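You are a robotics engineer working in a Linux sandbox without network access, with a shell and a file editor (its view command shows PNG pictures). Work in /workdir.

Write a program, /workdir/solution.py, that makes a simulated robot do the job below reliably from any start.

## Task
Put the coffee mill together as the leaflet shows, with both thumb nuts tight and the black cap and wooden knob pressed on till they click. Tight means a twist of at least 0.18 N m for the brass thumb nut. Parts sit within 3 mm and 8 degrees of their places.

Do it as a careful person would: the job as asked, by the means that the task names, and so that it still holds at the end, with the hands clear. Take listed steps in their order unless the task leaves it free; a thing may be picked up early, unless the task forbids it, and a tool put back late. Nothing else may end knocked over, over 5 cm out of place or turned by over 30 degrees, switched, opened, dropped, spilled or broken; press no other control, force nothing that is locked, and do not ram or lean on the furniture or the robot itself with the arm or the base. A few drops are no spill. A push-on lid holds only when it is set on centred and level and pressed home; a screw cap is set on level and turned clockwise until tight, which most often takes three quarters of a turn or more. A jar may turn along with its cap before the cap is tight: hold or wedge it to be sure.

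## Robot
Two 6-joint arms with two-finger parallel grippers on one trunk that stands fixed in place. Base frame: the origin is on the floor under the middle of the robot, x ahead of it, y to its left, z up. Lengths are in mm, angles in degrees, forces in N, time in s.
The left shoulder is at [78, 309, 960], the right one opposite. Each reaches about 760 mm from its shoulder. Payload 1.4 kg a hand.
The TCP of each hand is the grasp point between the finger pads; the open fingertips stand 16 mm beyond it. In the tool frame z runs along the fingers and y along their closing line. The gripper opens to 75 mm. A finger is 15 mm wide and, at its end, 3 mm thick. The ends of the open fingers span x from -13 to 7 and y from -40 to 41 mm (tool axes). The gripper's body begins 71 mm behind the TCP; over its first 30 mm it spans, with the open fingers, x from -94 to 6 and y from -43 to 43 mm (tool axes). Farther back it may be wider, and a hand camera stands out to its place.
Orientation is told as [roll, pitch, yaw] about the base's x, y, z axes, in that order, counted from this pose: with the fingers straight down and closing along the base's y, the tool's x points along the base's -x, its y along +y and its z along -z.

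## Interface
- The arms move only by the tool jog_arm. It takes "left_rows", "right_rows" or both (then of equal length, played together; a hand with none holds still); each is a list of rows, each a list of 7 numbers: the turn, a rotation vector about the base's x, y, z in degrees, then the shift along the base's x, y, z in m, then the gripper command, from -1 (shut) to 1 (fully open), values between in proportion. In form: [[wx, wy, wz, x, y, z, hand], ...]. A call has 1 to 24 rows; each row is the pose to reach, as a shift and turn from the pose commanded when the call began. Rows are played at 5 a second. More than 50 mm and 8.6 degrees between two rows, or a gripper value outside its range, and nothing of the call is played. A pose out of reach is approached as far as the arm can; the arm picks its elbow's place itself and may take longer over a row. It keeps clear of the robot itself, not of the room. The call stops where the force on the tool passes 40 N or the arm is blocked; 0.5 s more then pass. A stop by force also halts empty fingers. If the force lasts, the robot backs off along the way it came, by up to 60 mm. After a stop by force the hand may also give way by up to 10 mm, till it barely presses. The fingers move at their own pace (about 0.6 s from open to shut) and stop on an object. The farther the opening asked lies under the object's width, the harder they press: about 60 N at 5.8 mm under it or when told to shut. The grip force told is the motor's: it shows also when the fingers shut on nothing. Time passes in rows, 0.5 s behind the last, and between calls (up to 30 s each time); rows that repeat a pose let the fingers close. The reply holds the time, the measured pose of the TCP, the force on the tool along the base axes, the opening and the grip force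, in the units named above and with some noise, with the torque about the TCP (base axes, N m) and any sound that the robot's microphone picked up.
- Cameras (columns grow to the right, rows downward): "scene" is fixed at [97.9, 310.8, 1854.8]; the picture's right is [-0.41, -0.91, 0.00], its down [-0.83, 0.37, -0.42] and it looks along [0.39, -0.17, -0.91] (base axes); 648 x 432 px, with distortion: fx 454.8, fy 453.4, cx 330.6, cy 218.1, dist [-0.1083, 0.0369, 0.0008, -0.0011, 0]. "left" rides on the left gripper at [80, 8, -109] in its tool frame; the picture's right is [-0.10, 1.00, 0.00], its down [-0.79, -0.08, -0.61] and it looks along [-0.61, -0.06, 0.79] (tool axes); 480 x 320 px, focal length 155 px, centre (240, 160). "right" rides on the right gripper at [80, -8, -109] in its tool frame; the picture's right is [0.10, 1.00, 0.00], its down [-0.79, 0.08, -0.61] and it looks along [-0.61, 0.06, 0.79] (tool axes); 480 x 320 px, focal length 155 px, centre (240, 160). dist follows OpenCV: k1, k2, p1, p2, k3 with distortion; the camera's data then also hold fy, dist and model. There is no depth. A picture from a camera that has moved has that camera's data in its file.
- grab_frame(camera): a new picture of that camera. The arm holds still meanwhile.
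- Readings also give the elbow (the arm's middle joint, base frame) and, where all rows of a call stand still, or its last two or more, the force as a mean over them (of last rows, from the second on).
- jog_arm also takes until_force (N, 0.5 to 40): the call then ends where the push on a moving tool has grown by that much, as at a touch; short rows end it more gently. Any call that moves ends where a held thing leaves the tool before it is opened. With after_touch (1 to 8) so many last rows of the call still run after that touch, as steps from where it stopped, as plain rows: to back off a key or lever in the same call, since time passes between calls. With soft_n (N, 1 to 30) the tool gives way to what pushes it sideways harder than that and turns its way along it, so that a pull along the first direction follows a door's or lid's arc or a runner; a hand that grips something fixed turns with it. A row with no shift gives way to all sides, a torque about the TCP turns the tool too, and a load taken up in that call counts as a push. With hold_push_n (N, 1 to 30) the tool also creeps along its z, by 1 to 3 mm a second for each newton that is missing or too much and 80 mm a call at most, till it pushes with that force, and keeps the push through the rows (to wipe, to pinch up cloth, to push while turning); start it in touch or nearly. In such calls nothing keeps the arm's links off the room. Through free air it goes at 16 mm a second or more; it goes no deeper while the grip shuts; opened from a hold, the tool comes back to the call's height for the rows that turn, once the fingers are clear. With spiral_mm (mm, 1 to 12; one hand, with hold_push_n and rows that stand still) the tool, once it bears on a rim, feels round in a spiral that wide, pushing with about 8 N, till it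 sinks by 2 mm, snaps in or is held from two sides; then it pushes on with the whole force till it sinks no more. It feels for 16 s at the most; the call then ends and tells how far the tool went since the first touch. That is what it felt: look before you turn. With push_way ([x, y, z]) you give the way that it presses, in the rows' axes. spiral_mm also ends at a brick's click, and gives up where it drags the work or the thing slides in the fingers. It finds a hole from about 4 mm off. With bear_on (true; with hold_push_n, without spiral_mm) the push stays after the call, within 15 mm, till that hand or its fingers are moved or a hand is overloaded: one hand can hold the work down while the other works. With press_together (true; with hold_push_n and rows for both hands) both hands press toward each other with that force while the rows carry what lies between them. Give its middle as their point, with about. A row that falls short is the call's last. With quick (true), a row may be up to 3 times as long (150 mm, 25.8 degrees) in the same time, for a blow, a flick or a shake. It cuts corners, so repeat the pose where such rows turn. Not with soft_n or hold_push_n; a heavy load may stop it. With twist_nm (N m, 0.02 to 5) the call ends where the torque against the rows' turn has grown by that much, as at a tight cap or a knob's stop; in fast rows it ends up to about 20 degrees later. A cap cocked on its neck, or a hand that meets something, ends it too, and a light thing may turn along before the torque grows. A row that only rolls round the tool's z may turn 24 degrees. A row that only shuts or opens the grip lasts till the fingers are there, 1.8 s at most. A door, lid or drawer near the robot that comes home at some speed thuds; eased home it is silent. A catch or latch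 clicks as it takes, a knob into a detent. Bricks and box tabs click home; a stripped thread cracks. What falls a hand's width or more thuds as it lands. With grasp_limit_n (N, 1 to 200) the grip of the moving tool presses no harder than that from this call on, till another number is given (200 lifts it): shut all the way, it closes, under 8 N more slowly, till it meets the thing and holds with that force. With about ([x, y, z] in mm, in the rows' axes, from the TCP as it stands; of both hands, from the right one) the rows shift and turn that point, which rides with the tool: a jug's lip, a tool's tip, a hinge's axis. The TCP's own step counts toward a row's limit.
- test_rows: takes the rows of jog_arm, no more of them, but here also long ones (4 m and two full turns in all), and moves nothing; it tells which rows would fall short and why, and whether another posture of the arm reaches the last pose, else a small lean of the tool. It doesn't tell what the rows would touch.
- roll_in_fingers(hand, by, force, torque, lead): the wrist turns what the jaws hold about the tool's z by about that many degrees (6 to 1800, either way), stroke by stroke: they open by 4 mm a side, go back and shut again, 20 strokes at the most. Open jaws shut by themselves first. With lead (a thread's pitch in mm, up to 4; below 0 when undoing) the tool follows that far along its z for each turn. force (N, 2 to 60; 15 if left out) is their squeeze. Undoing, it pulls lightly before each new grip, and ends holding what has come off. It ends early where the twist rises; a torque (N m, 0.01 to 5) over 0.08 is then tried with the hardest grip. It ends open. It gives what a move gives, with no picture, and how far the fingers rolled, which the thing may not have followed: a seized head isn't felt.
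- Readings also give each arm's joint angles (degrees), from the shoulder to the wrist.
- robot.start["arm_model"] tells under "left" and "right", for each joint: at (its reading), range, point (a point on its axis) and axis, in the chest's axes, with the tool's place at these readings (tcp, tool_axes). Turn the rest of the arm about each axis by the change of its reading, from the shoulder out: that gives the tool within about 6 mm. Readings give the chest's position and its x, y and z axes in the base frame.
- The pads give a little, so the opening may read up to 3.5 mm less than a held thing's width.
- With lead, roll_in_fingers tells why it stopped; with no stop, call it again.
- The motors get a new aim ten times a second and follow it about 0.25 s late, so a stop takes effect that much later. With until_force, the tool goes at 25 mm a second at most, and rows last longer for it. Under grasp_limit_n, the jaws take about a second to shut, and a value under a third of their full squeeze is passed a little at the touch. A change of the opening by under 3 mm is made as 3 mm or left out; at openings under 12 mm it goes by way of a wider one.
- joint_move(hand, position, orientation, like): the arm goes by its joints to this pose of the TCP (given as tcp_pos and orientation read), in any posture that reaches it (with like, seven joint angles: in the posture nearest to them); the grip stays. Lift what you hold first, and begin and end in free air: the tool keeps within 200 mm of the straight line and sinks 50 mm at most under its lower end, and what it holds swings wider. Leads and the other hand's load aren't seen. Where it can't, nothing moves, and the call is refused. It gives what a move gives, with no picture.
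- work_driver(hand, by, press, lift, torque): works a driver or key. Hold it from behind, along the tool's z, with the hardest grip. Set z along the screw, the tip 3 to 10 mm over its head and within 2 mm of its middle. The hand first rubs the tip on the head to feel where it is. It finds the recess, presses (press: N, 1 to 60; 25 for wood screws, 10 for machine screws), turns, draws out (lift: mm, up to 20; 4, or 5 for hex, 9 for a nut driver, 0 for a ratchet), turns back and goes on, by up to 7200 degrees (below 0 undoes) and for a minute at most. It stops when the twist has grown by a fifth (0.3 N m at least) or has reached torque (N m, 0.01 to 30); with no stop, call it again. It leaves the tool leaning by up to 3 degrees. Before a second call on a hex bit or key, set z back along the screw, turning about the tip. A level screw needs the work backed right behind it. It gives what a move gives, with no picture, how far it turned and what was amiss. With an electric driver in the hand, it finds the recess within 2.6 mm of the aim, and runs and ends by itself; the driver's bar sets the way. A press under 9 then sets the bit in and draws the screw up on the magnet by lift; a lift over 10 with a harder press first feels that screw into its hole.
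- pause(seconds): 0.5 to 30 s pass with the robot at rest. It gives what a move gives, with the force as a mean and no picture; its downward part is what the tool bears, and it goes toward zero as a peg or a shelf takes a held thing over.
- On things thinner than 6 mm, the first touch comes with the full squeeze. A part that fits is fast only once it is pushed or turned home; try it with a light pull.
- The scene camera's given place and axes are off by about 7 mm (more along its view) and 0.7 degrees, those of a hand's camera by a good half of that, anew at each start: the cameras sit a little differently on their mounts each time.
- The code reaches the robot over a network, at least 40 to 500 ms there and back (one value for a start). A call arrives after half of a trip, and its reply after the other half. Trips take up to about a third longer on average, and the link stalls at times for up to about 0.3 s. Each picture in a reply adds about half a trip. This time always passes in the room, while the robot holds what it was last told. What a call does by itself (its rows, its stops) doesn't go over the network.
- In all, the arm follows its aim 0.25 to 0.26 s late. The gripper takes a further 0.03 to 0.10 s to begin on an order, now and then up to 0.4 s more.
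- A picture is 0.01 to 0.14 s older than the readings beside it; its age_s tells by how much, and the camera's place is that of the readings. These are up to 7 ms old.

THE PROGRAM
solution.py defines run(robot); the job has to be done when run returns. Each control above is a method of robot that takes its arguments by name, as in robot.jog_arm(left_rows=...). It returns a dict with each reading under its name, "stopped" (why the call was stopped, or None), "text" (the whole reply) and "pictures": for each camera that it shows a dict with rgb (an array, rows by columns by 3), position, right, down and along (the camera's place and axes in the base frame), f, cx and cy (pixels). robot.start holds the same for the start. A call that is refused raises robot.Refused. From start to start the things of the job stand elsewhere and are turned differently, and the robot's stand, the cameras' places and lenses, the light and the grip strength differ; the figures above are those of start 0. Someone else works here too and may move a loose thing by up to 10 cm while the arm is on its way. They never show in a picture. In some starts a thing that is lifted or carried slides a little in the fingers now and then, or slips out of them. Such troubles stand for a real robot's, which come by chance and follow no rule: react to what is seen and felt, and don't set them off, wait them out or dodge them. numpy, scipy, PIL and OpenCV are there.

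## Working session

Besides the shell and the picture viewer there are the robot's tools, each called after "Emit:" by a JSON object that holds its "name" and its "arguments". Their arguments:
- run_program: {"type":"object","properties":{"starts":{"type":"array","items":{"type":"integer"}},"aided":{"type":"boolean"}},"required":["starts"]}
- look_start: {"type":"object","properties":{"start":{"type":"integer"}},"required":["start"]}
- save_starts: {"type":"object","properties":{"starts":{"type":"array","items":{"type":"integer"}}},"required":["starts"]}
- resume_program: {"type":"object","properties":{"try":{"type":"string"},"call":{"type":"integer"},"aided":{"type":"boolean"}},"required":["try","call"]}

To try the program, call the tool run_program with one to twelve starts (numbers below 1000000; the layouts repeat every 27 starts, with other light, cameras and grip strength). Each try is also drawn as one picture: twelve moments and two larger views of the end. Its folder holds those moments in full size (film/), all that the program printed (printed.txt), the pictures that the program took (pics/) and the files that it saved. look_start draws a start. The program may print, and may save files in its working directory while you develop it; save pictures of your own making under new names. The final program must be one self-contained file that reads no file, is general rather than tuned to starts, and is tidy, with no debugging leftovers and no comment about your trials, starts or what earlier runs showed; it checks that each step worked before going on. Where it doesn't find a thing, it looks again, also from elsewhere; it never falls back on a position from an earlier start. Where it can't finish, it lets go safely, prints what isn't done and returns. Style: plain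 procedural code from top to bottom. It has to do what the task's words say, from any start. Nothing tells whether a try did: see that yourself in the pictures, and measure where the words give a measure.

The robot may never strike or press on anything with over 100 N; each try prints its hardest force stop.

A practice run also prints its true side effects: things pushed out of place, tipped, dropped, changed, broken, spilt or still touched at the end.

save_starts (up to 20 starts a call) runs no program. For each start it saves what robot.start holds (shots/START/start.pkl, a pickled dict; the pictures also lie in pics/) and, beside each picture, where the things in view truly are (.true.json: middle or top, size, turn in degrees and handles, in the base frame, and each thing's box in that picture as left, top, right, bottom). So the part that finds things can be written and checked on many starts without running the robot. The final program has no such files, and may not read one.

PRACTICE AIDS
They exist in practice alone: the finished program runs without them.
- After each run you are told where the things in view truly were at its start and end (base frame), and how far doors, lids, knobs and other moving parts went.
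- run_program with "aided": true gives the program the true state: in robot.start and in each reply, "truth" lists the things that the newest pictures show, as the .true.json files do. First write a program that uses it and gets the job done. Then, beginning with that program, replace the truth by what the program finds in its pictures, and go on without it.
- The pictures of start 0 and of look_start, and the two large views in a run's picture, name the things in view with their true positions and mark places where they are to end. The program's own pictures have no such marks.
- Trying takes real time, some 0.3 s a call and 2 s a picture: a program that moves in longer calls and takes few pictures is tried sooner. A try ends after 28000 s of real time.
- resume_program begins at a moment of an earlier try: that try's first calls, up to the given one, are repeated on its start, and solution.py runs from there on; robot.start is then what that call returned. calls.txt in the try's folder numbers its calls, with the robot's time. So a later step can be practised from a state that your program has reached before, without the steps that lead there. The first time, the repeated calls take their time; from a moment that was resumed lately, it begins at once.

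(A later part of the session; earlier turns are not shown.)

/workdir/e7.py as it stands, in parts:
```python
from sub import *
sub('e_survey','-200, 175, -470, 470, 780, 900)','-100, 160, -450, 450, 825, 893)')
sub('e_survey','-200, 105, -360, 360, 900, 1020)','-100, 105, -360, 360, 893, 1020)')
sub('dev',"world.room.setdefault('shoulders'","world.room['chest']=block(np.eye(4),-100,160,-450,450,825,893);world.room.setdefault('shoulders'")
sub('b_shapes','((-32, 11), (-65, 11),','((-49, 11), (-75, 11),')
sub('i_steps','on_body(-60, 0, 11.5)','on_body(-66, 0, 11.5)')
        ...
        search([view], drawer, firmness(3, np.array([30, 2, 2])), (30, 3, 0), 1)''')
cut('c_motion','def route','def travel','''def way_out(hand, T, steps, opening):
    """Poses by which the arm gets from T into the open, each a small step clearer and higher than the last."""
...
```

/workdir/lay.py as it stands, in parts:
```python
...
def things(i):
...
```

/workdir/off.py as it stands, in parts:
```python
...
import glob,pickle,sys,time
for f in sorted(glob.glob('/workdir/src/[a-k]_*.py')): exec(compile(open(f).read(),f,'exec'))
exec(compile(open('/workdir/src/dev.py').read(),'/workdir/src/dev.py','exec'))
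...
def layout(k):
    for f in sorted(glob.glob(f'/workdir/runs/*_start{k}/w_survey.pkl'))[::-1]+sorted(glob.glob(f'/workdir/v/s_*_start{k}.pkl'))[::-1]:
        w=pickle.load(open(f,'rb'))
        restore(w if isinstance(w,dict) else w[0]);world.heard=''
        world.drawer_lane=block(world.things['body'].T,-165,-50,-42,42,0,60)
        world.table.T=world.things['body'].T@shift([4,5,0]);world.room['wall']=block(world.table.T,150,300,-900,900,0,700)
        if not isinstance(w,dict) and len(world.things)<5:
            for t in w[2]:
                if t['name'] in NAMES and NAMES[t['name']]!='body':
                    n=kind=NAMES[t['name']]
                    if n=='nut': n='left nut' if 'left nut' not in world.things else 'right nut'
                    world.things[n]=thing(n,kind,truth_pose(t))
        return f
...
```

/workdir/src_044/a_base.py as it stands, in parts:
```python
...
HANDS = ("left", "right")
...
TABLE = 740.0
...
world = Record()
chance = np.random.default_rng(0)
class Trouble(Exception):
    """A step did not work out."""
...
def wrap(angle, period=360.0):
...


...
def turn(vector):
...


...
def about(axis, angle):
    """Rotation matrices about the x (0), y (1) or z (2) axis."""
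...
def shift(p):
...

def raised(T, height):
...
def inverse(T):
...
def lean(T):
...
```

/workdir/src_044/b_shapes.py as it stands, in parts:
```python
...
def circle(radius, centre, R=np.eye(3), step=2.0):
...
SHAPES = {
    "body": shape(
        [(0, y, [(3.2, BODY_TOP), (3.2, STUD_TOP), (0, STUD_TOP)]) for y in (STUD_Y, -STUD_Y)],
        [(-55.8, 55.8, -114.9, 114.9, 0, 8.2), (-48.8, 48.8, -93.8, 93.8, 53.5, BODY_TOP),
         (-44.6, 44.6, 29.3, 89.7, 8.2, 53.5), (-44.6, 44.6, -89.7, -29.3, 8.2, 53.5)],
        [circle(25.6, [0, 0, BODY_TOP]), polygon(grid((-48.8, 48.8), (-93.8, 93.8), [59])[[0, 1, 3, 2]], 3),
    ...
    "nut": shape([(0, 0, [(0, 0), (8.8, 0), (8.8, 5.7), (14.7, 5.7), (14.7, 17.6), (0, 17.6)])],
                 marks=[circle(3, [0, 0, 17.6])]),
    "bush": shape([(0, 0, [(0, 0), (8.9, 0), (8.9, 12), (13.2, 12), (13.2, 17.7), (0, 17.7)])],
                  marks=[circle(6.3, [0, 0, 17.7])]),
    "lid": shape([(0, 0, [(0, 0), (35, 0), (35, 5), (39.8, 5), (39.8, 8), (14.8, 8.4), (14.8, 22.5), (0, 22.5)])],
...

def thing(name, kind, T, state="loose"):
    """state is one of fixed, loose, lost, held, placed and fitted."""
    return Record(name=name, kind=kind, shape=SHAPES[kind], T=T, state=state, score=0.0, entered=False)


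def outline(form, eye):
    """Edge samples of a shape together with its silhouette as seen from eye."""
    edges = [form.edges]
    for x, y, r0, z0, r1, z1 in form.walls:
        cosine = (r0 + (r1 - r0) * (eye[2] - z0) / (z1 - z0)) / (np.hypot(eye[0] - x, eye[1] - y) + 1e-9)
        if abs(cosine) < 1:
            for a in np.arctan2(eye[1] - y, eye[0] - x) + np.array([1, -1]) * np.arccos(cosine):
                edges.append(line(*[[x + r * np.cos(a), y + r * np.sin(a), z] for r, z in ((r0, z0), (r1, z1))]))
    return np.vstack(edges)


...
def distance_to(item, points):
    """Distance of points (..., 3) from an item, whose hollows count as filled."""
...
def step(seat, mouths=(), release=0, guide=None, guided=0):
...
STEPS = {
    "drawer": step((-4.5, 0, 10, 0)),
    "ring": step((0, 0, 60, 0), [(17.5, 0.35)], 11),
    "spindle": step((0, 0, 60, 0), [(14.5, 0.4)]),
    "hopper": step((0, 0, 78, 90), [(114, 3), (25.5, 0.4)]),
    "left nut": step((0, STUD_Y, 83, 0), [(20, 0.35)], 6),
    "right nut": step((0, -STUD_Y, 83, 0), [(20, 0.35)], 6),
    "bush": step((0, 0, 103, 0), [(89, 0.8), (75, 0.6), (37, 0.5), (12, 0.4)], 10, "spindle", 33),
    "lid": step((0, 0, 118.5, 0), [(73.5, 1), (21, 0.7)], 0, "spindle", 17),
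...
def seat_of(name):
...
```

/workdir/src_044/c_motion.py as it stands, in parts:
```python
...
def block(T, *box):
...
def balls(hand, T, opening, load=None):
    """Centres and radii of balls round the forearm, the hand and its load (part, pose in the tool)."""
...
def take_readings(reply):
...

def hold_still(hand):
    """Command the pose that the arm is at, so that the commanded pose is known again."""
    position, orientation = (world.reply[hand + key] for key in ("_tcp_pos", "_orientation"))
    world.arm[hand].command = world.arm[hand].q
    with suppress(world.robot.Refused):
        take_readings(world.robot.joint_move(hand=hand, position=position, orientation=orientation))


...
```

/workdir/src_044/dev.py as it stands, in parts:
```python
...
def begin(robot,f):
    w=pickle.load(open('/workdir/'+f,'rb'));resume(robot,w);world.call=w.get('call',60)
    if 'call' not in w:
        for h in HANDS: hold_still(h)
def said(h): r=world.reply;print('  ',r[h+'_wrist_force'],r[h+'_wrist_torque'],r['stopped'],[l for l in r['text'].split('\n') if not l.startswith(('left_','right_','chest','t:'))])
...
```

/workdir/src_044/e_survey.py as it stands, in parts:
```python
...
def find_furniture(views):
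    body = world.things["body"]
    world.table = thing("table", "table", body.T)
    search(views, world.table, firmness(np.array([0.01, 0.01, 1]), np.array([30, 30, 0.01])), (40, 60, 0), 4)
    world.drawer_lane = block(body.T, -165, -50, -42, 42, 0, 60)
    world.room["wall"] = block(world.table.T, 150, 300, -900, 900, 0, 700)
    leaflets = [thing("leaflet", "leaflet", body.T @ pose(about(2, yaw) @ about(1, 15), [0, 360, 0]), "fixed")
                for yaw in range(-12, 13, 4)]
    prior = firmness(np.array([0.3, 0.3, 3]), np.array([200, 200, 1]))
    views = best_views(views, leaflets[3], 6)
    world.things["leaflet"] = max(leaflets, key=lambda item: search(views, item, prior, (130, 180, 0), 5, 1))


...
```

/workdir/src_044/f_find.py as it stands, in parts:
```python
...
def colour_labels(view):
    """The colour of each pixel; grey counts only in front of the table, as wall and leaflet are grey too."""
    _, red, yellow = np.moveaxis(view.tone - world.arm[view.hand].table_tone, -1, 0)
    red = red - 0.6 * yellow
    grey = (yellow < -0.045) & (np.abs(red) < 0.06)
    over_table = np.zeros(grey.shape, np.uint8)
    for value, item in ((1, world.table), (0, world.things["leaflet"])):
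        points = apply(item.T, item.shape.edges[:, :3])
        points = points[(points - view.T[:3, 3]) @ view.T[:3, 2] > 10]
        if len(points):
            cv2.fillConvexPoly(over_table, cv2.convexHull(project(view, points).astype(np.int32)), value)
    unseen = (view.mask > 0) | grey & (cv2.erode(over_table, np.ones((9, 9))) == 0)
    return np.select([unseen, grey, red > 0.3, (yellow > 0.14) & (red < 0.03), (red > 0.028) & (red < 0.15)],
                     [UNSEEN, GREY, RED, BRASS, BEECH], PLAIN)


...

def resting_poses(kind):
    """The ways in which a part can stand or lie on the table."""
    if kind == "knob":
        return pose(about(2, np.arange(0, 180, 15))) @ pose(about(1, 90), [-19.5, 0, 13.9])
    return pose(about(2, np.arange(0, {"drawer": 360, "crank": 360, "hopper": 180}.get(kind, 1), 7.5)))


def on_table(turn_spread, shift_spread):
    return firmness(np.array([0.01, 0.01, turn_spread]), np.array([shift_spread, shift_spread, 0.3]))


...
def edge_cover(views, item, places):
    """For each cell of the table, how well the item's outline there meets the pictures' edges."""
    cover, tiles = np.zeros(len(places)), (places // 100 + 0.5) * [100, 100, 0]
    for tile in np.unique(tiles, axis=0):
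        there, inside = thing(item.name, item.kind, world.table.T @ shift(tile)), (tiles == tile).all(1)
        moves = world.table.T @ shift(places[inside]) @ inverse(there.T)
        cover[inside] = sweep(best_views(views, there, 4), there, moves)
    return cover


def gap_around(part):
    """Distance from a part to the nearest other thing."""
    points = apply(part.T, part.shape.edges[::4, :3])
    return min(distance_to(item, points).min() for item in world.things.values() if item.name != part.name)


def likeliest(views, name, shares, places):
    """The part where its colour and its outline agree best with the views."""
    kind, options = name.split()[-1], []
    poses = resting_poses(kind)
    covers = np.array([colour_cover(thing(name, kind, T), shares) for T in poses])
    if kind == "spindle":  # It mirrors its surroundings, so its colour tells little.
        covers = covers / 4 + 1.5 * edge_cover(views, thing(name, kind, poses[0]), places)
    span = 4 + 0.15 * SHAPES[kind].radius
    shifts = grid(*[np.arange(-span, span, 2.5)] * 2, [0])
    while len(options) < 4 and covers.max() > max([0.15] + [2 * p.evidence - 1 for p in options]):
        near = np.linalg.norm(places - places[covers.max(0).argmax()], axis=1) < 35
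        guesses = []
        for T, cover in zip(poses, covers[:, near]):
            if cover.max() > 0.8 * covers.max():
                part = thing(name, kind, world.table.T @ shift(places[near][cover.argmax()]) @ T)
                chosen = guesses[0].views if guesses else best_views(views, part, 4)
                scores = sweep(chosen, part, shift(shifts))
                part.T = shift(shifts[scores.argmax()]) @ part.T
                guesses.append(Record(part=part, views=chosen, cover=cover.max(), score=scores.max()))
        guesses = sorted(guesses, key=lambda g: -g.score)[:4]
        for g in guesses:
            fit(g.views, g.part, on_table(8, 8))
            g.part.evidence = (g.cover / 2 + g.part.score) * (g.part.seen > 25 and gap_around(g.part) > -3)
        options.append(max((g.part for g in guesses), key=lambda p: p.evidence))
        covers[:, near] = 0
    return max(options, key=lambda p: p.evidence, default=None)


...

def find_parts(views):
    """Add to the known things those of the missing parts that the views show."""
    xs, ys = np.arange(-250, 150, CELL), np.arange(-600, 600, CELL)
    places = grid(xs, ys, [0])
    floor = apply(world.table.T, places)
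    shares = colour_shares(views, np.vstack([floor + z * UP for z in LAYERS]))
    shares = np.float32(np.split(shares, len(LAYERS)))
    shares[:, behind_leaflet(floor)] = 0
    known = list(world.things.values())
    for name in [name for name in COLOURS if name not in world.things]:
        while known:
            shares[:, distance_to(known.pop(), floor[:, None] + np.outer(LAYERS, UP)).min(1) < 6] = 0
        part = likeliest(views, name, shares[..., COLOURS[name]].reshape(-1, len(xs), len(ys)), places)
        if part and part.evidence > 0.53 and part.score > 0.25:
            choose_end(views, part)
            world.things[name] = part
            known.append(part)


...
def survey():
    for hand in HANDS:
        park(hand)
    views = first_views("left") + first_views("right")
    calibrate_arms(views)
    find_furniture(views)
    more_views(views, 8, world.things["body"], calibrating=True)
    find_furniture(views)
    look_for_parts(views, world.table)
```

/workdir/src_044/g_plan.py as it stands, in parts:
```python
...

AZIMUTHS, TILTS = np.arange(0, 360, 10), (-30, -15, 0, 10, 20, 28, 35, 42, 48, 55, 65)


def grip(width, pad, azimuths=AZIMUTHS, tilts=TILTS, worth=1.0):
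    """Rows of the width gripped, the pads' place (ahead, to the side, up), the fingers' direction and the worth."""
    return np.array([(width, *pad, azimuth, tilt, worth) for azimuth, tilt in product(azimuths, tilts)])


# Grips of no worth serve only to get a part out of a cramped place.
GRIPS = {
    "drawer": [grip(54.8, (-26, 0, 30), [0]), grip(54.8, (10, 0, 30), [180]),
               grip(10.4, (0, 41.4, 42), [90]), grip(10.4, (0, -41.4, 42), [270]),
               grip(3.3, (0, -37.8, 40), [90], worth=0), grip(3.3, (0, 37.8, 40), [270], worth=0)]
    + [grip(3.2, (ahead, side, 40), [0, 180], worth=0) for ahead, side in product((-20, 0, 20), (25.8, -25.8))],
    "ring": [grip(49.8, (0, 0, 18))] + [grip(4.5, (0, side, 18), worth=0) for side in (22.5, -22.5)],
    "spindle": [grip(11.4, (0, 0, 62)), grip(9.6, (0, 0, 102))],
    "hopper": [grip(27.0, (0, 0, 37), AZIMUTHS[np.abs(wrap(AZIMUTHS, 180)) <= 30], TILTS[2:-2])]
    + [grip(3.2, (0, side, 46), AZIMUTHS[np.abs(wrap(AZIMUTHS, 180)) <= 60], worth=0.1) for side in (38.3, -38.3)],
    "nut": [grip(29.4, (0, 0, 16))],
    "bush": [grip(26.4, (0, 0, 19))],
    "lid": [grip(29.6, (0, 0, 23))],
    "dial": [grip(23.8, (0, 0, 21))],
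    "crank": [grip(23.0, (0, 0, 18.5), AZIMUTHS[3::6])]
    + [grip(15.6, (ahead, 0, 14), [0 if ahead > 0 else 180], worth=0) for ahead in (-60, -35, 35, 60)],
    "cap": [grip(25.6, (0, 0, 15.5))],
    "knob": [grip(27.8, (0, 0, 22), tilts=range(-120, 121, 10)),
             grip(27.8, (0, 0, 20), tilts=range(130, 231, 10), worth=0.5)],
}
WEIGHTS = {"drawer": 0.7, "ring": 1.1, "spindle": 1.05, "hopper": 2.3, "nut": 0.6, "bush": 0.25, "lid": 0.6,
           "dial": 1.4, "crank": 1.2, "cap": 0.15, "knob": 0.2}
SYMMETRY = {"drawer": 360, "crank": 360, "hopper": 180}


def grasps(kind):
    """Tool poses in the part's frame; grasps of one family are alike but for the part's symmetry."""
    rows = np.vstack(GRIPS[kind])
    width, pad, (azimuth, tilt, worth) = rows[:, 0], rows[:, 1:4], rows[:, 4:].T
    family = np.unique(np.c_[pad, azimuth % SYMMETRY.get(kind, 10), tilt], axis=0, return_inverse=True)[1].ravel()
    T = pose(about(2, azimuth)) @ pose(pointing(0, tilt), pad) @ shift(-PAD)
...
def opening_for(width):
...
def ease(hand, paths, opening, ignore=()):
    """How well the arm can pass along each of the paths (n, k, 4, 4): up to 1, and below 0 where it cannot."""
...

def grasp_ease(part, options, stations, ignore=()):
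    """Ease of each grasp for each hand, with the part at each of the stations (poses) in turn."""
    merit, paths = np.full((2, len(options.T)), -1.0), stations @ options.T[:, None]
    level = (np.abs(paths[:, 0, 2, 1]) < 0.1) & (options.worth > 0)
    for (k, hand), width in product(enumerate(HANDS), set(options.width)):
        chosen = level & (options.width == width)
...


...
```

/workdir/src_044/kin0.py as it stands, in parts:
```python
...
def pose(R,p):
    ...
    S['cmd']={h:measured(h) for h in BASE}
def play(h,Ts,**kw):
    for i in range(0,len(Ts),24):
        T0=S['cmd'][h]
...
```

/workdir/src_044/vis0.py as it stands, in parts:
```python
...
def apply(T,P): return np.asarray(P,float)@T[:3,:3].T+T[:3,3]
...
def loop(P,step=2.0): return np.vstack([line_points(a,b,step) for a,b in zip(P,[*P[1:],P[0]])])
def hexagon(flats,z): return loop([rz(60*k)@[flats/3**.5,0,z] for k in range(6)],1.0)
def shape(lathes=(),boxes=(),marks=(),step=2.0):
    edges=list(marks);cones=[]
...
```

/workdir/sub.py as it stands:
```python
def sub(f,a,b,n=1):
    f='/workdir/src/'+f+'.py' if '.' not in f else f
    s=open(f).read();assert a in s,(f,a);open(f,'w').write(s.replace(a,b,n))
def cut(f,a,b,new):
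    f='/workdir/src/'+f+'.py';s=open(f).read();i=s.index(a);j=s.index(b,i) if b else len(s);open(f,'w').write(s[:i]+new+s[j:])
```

```bash
cd /workdir && cat > /tmp/e.py <<'EOF'
import sys;sys.path.insert(0,'/workdir')
from sub import *
# both hands lose their command at a stop
cut('c_motion','def hold_still(hand):','def play(','''def hold_still():
    """Command the poses that the arms are at, so that the commanded poses are known again."""
    for hand, arm in world.arm.items():
        position, orientation = (world.reply[hand + key] for key in ("_tcp_pos", "_orientation"))
        arm.command = arm.q
        with suppress(world.robot.Refused):
            take_readings(world.robot.joint_move(hand=hand, position=position, orientation=orientation))


''')
sub('c_motion','            hold_still(hand)\n','            hold_still()\n')
sub('e_survey','''    for hand in HANDS:
        hold_still(hand)
''','''    hold_still()
''')
sub('dev',"for h in HANDS: hold_still(h)","hold_still()")
sub('e_survey','block(world.table.T, 150, 300','block(world.table.T, 146, 300')
sub('off.py','block(world.table.T,150,300','block(world.table.T,146,300')
cut('b_shapes','def hexagon(','def shape(','')
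sub('b_shapes','"bush": step((0, 0, 103, 0), [(89, 0.8), (75, 0.6), (37, 0.5), (12, 0.4)], 10, "spindle", 33)','"bush": step((0, 0, 104.5, 0), [(87.5, 0.8), (73.5, 0.6), (35.5, 0.5), (11, 0.4)], 8.5, "spindle", 31.5)')
sub('b_shapes','marks=[circle(3, [0, 0, 17.6])]','marks=[circle(3, [0, 0, z]) for z in (0, 17.6)]')
sub('b_shapes','marks=[circle(6.3, [0, 0, 17.7])]','marks=[circle(6.3, [0, 0, z]) for z in (0, 17.7)]')
sub('b_shapes','''def thing(name, kind, T, state="loose"):''','''# The angles about its x axis at which a part can rest on the table: first the usual one, then those after a fall.
LEANS = {"drawer": (0, 90, -90, 180), "ring": (0, 90, 180), "spindle": (0, 95.7), "hopper": (0, 71.2, 180),
         "nut": (0, 44, 90, 180), "bush": (0, 70.3, 180), "lid": (0, 180), "dial": (0, 90, 180),
         "crank": (0, 95, -95), "cap": (0, 90, 180), "knob": (90, 0, 180)}


def thing(name, kind, T, state="loose"):''')
sub('b_shapes','''def outline(form, eye):''','''def middle_of(item):
    return apply(item.T, item.shape.middle)


def points_of(item):
    return apply(item.T, item.shape.edges[:, :3])


def loose_parts():
    return [item for item in world.things.values() if item.state == "loose"]


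def grounded(kind, T, floor=TABLE):
    """Poses raised or lowered till the part just touches the floor."""
    return raised(T, floor - apply(T, SHAPES[kind].edges[:, :3])[..., 2].min(-1))


def resting_poses(kind, leans):
    """All the distinct poses about the origin in which a part rests at one of the leans."""
    poses = []
    for angle in leans:
        T = pose(about(0, angle))
        period = 360 if angle % 180 else SYMMETRY.get(kind, 1)
        poses += list(pose(about(2, np.arange(0, period, 7.5))) @ shift(apply(T, SHAPES[kind].middle) * [0, -1, 0]) @ T)
    return grounded(kind, np.array(poses), 0)


def upset(kind, T):
    return np.abs(lean(T) - LEANS[kind][0]) > 12


def outline(form, eye):''')
sub('g_plan','SYMMETRY = {"drawer": 360, "crank": 360, "hopper": 180}\n','')
sub('b_shapes','}\n\n\n# The angles about its x','}\nSYMMETRY = {"drawer": 360, "crank": 360, "hopper": 180}  # The other parts are round.\n\n# The angles about its x')

# finding
cut('f_find','def resting_poses(kind):','def on_table(','')
sub('f_find','''def likeliest(views, name, shares, places):''','''def likeliest(views, name, shares, places, fallen):''')
sub('f_find','''    poses = resting_poses(kind)
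''','''    poses = resting_poses(kind, LEANS[kind][:None if fallen else 1])
''')
sub('f_find','''covers / 4 + 1.5 * edge_cover(views, thing(name, kind, poses[0]), places)''','''covers / 4 + [1.5 * edge_cover(views, thing(name, kind, T), places) for T in poses]''')
sub('f_find','''thing(item.name, item.kind, world.table.T @ shift(tile)), (tiles == tile).all(1)
        moves = world.table.T @ shift(places[inside]) @ inverse(there.T)''','''thing(item.name, item.kind, world.table.T @ shift(tile) @ item.T), (tiles == tile).all(1)
        moves = world.table.T @ shift(places[inside]) @ item.T @ inverse(there.T)''')
sub('f_find','def find_parts(views):','def find_parts(views, fallen):')
sub('f_find','len(xs), len(ys)), places)','len(xs), len(ys)), places, fallen)')
sub('f_find','            find_parts(views)\n','            find_parts(views, fallen=focus is not world.table)\n')
sub('f_find','''    points = apply(part.T, part.shape.edges[::4, :3])
    return min(distance_to(item, points).min()''','''    return min(distance_to(item, points_of(part)[::4]).min()''')
sub('f_find','''        points = apply(item.T, item.shape.edges[:, :3])
''','''        points = points_of(item)
''')

# planning
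cut('g_plan','AZIMUTHS, TILTS =','WEIGHTS =','''AZIMUTHS, TILTS = np.arange(0, 360, 10), (-30, -15, 0, 10, 20, 28, 35, 42, 48, 55, 65)
FROM_ABOVE, FROM_BELOW, ALL_ROUND = range(-90, 91, 5), range(95, 270, 5), range(0, 360, 5)
ROUGH = 0.1  # The worth of a grip that serves only to move a part on the table or to set it upright.
TIPPING = (15, -15, 103, -103)  # Leans from which a part that is let go tips toward upright.


def grip(width, pad, azimuths=AZIMUTHS, tilts=TILTS, worth=1.0):
    """Rows of the width gripped, the pads' place (ahead, to the side, up), the fingers' direction and the worth."""
    return np.array([(width, *pad, azimuth, tilt, worth) for azimuth, tilt in product(azimuths, tilts)])


def rough(width, pad, tilts=TILTS, azimuths=AZIMUTHS):
    return grip(width, pad, azimuths, tilts, ROUGH)


GRIPS = {
    "drawer": [grip(54.8, (-26, 0, 30), [0]), grip(54.8, (10, 0, 30), [180]),
               grip(10.4, (0, 41.4, 42), [90]), grip(10.4, (0, -41.4, 42), [270]),
               rough(54.8, (0, 0, 20), ALL_ROUND, [0, 180]),
               rough(3.3, (0, -37.8, 42), FROM_ABOVE[6:-6], [90]), rough(3.3, (0, 37.8, 42), FROM_ABOVE[6:-6], [270])]
    + [rough(3.2, (ahead, side, 40), TILTS, [0, 180]) for ahead, side in product((-20, 0, 20), (25.8, -25.8))],
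    "ring": [grip(49.8, (0, 0, 18)), rough(49.8, (0, 0, 14), FROM_ABOVE), rough(49.8, (0, 0, 3), FROM_BELOW)],
    "spindle": [grip(11.4, (0, 0, 62)), grip(9.6, (0, 0, 102)),
                rough(11.4, (-3, 0, 45), range(40, 121, 5)), rough(11.4, (3, 0, 45), range(-120, -39, 5))],
    "hopper": [grip(27.0, (0, 0, 37), AZIMUTHS[np.abs(wrap(AZIMUTHS, 180)) <= 30], TILTS[2:-2])]
    + [grip(3.2, (0, side, 46), AZIMUTHS[np.abs(wrap(AZIMUTHS, 180)) <= 60], worth=0.11) for side in (38.3, -38.3)]
    + [rough(3.2, (0, side, 48), FROM_ABOVE, [90, 270]) for side in (38.3, -38.3)],
    "nut": [grip(29.4, (0, 0, 16)), rough(29.4, (0, 0, 14), FROM_ABOVE), rough(29.4, (0, 0, 3.5), FROM_BELOW)],
    "bush": [grip(26.4, (0, 0, 19)), rough(26.4, (0, 0, 16), FROM_ABOVE), rough(17.8, (0, 0, 1), FROM_BELOW[4:-4])],
    "lid": [grip(29.6, (0, 0, 23)), rough(70, (0, 0, -6), FROM_BELOW[6:-6])],
    "dial": [grip(23.8, (0, 0, 21)), rough(47.4, (0, 0, 9), FROM_ABOVE), rough(47.4, (0, 0, 1), FROM_BELOW)],
    "crank": [grip(23.0, (0, 0, 18.5), AZIMUTHS[3::6]), rough(23.0, (0, 0, 17), FROM_ABOVE[6:-6], [90, 270])]
    + [rough(15.6, (ahead, 0, 11), TILTS, [0 if ahead > 0 else 180]) for ahead in (-60, -35, 35, 60)],
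    "cap": [grip(25.6, (0, 0, 15.5)), rough(25.6, (0, 0, 13), FROM_ABOVE), rough(25.6, (0, 0, 4), FROM_BELOW)],
    "knob": [grip(27.8, (0, 0, 22), tilts=range(-120, 121, 10)),
             grip(27.8, (0, 0, 20), tilts=range(130, 231, 10), worth=0.5)],
}
''')
cut('g_plan','def grasp_ease(',None,'''def grasp_ease(part, options, poses, ignore=()):
    """Ease of each grasp for each hand, with the part at each of the poses in turn."""
    merit, paths = np.full((2, len(options.T)), -1.0), poses @ options.T[:, None]
    for (k, hand), width in product(enumerate(HANDS), set(options.width)):
        chosen = (np.abs(paths[:, 0, 2, 1]) < 0.16) & (options.width == width)
        if part.kind in ("spindle", "crank"):
            centres, radii = balls(hand, options.T, width)
            away = np.linalg.norm(centres - options.T[:, None, :3, 3], axis=2) > 55
            chosen &= ~(away & (distance_to(thing("", part.kind, np.eye(4)), centres) < radii + 1))[:, :-5].any(1)
        merit[k, chosen] = ease(hand, paths[chosen], opening_for(width), [part.name, *ignore])
    return merit


def lifting(T):
    return raised(T, np.array([0, 25, 55]))


def easiest_pick(part, without=()):
    """The ease of the easiest grasp of a part, were some other parts not there, and the balls round that hand."""
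    options = grasps(part.kind)
    merit = grasp_ease(part, options, lifting(part.T), [item.name for item in without])
    k, best = np.unravel_index(merit.argmax(), merit.shape)
    centres, radii = balls(HANDS[k], lifting(part.T) @ options.T[best], opening_for(options.width[best]))
    return Record(ease=merit.max(), centres=centres, radii=radii)


def in_the_way(part):
    """The loose parts that keep the hands from a part."""
    free = easiest_pick(part, loose_parts())
    if easiest_pick(part).ease >= min(free.ease, 0.3):
        return []
    return [item for item in loose_parts() if (distance_to(item, free.centres) - free.radii).min() < 10]


def shut_in_later(part):
    """Whether a part will be hard to get at once those before it are on the mill."""
    now, earlier = world.things, list(STEPS)[:list(STEPS).index(part.name)]
    world.things = {**now, **{name: thing(name, now[name].kind, seat_of(name), "fitted") for name in earlier}}
    later, world.things = easiest_pick(part, loose_parts()), now
    return later.ease < 0.3


def free_spots(part, count, leans):
    """Poses on the front of the table, away from everything, at which a part can be put down."""
    poses = np.array([resting_poses(part.kind, [angle])[0] for angle in leans])
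    places = chance.uniform([-225, -520, 0], [-40, 520, 0], (2000, 3))
    spots = world.table.T @ pose(about(2, chance.choice(AZIMUTHS, 2000)), places) @ chance.choice(poses, 2000)
    points = apply(spots, part.shape.edges[::8, :3])
    others = [t for t in world.things.values() if t is not part] + list(world.room.values())
    others += [world.drawer_lane] * (world.things["drawer"].state != "fitted" and part.name != "drawer")
    gap = np.min([distance_to(item, points).min(1) for item in others], 0)
    edge = apply(inverse(world.table.T), points)[..., 0].min(1) + 245 - 50 * upset(part.kind, spots)
    gap = np.minimum(gap, 2 * edge)
    return spots[np.argsort(-np.minimum(gap, 30), kind="stable")[:np.clip((gap > 18).sum(), 5, count)]]


def plan(part, poses, aside=False):
    """The first move of the easiest way to bring a part to the poses, by way of the table if need be or if aside.

    Gives the hand, the grasp's width, the tool's pose in the part's frame, the part's next pose and whether
    that is the first of the poses.
    """
    options = grasps(part.kind)
    members = options.family == np.arange(options.family.max() + 1)[:, None]

    def node(path, worth=options.worth):
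        merit = np.where(members, grasp_ease(part, options, path)[:, None] * worth, -1)
        return Record(T=path[0], merit=merit.max(2).ravel(), grasp=merit.argmax(2).ravel(), worth=1.0)

    def best_next(here, nodes):
        worth = np.array([np.clip(np.minimum(here.merit, n.merit), 0, 1) * n.worth for n in nodes])
        worth *= [1 + (here.merit + n.merit) / 1e3 for n in nodes]
        k, choice = np.unravel_index(worth.argmax(), worth.shape)
        return worth.max(), nodes[k], choice

    start, goal, spots = node(lifting(part.T)), node(poses, options.worth * (options.worth > ROUGH)), []
    if aside or part.state == "loose" and best_next(start, [goal])[0] < min(start.merit.max(), goal.merit.max(), 0.6) / 2:
        leans = LEANS[part.kind] + TIPPING if upset(part.kind, part.T) else LEANS[part.kind][:1]
        spots = [node(lifting(T)) for T in free_spots(part, 30 + 20 * len(leans), leans)]
        for spot in spots:
            spot.worth = 0.3 * best_next(spot, [goal])[0] + 1e-9
        for spot in 2 * spots:
            spot.worth = max(spot.worth, 0.3 * best_next(spot, spots)[0])
    worth, end, choice = best_next(start, [goal] * (not aside) + spots)
    if worth <= 0 or goal.merit.max() <= 0 and not aside:
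        raise Trouble(f"the {part.name} or its place cannot be reached")
    grasp = options.T[start.grasp[choice]]
    return Record(hand=HANDS[choice // len(members)], width=options.width[start.grasp[choice]], grasp=grasp,
                  info="%.2g %.2f %.2f w %d lean %.0f>%.0f" % (worth, start.merit.max(), goal.merit.max(), options.width[start.grasp[choice]], lean(part.T), lean(end.T)),  #D
                  goal=end.T @ options.T[end.grasp[choice]] @ inverse(grasp), direct=end is goal)


''')
EOF
python /tmp/e.py
```

```text
(no output)
```

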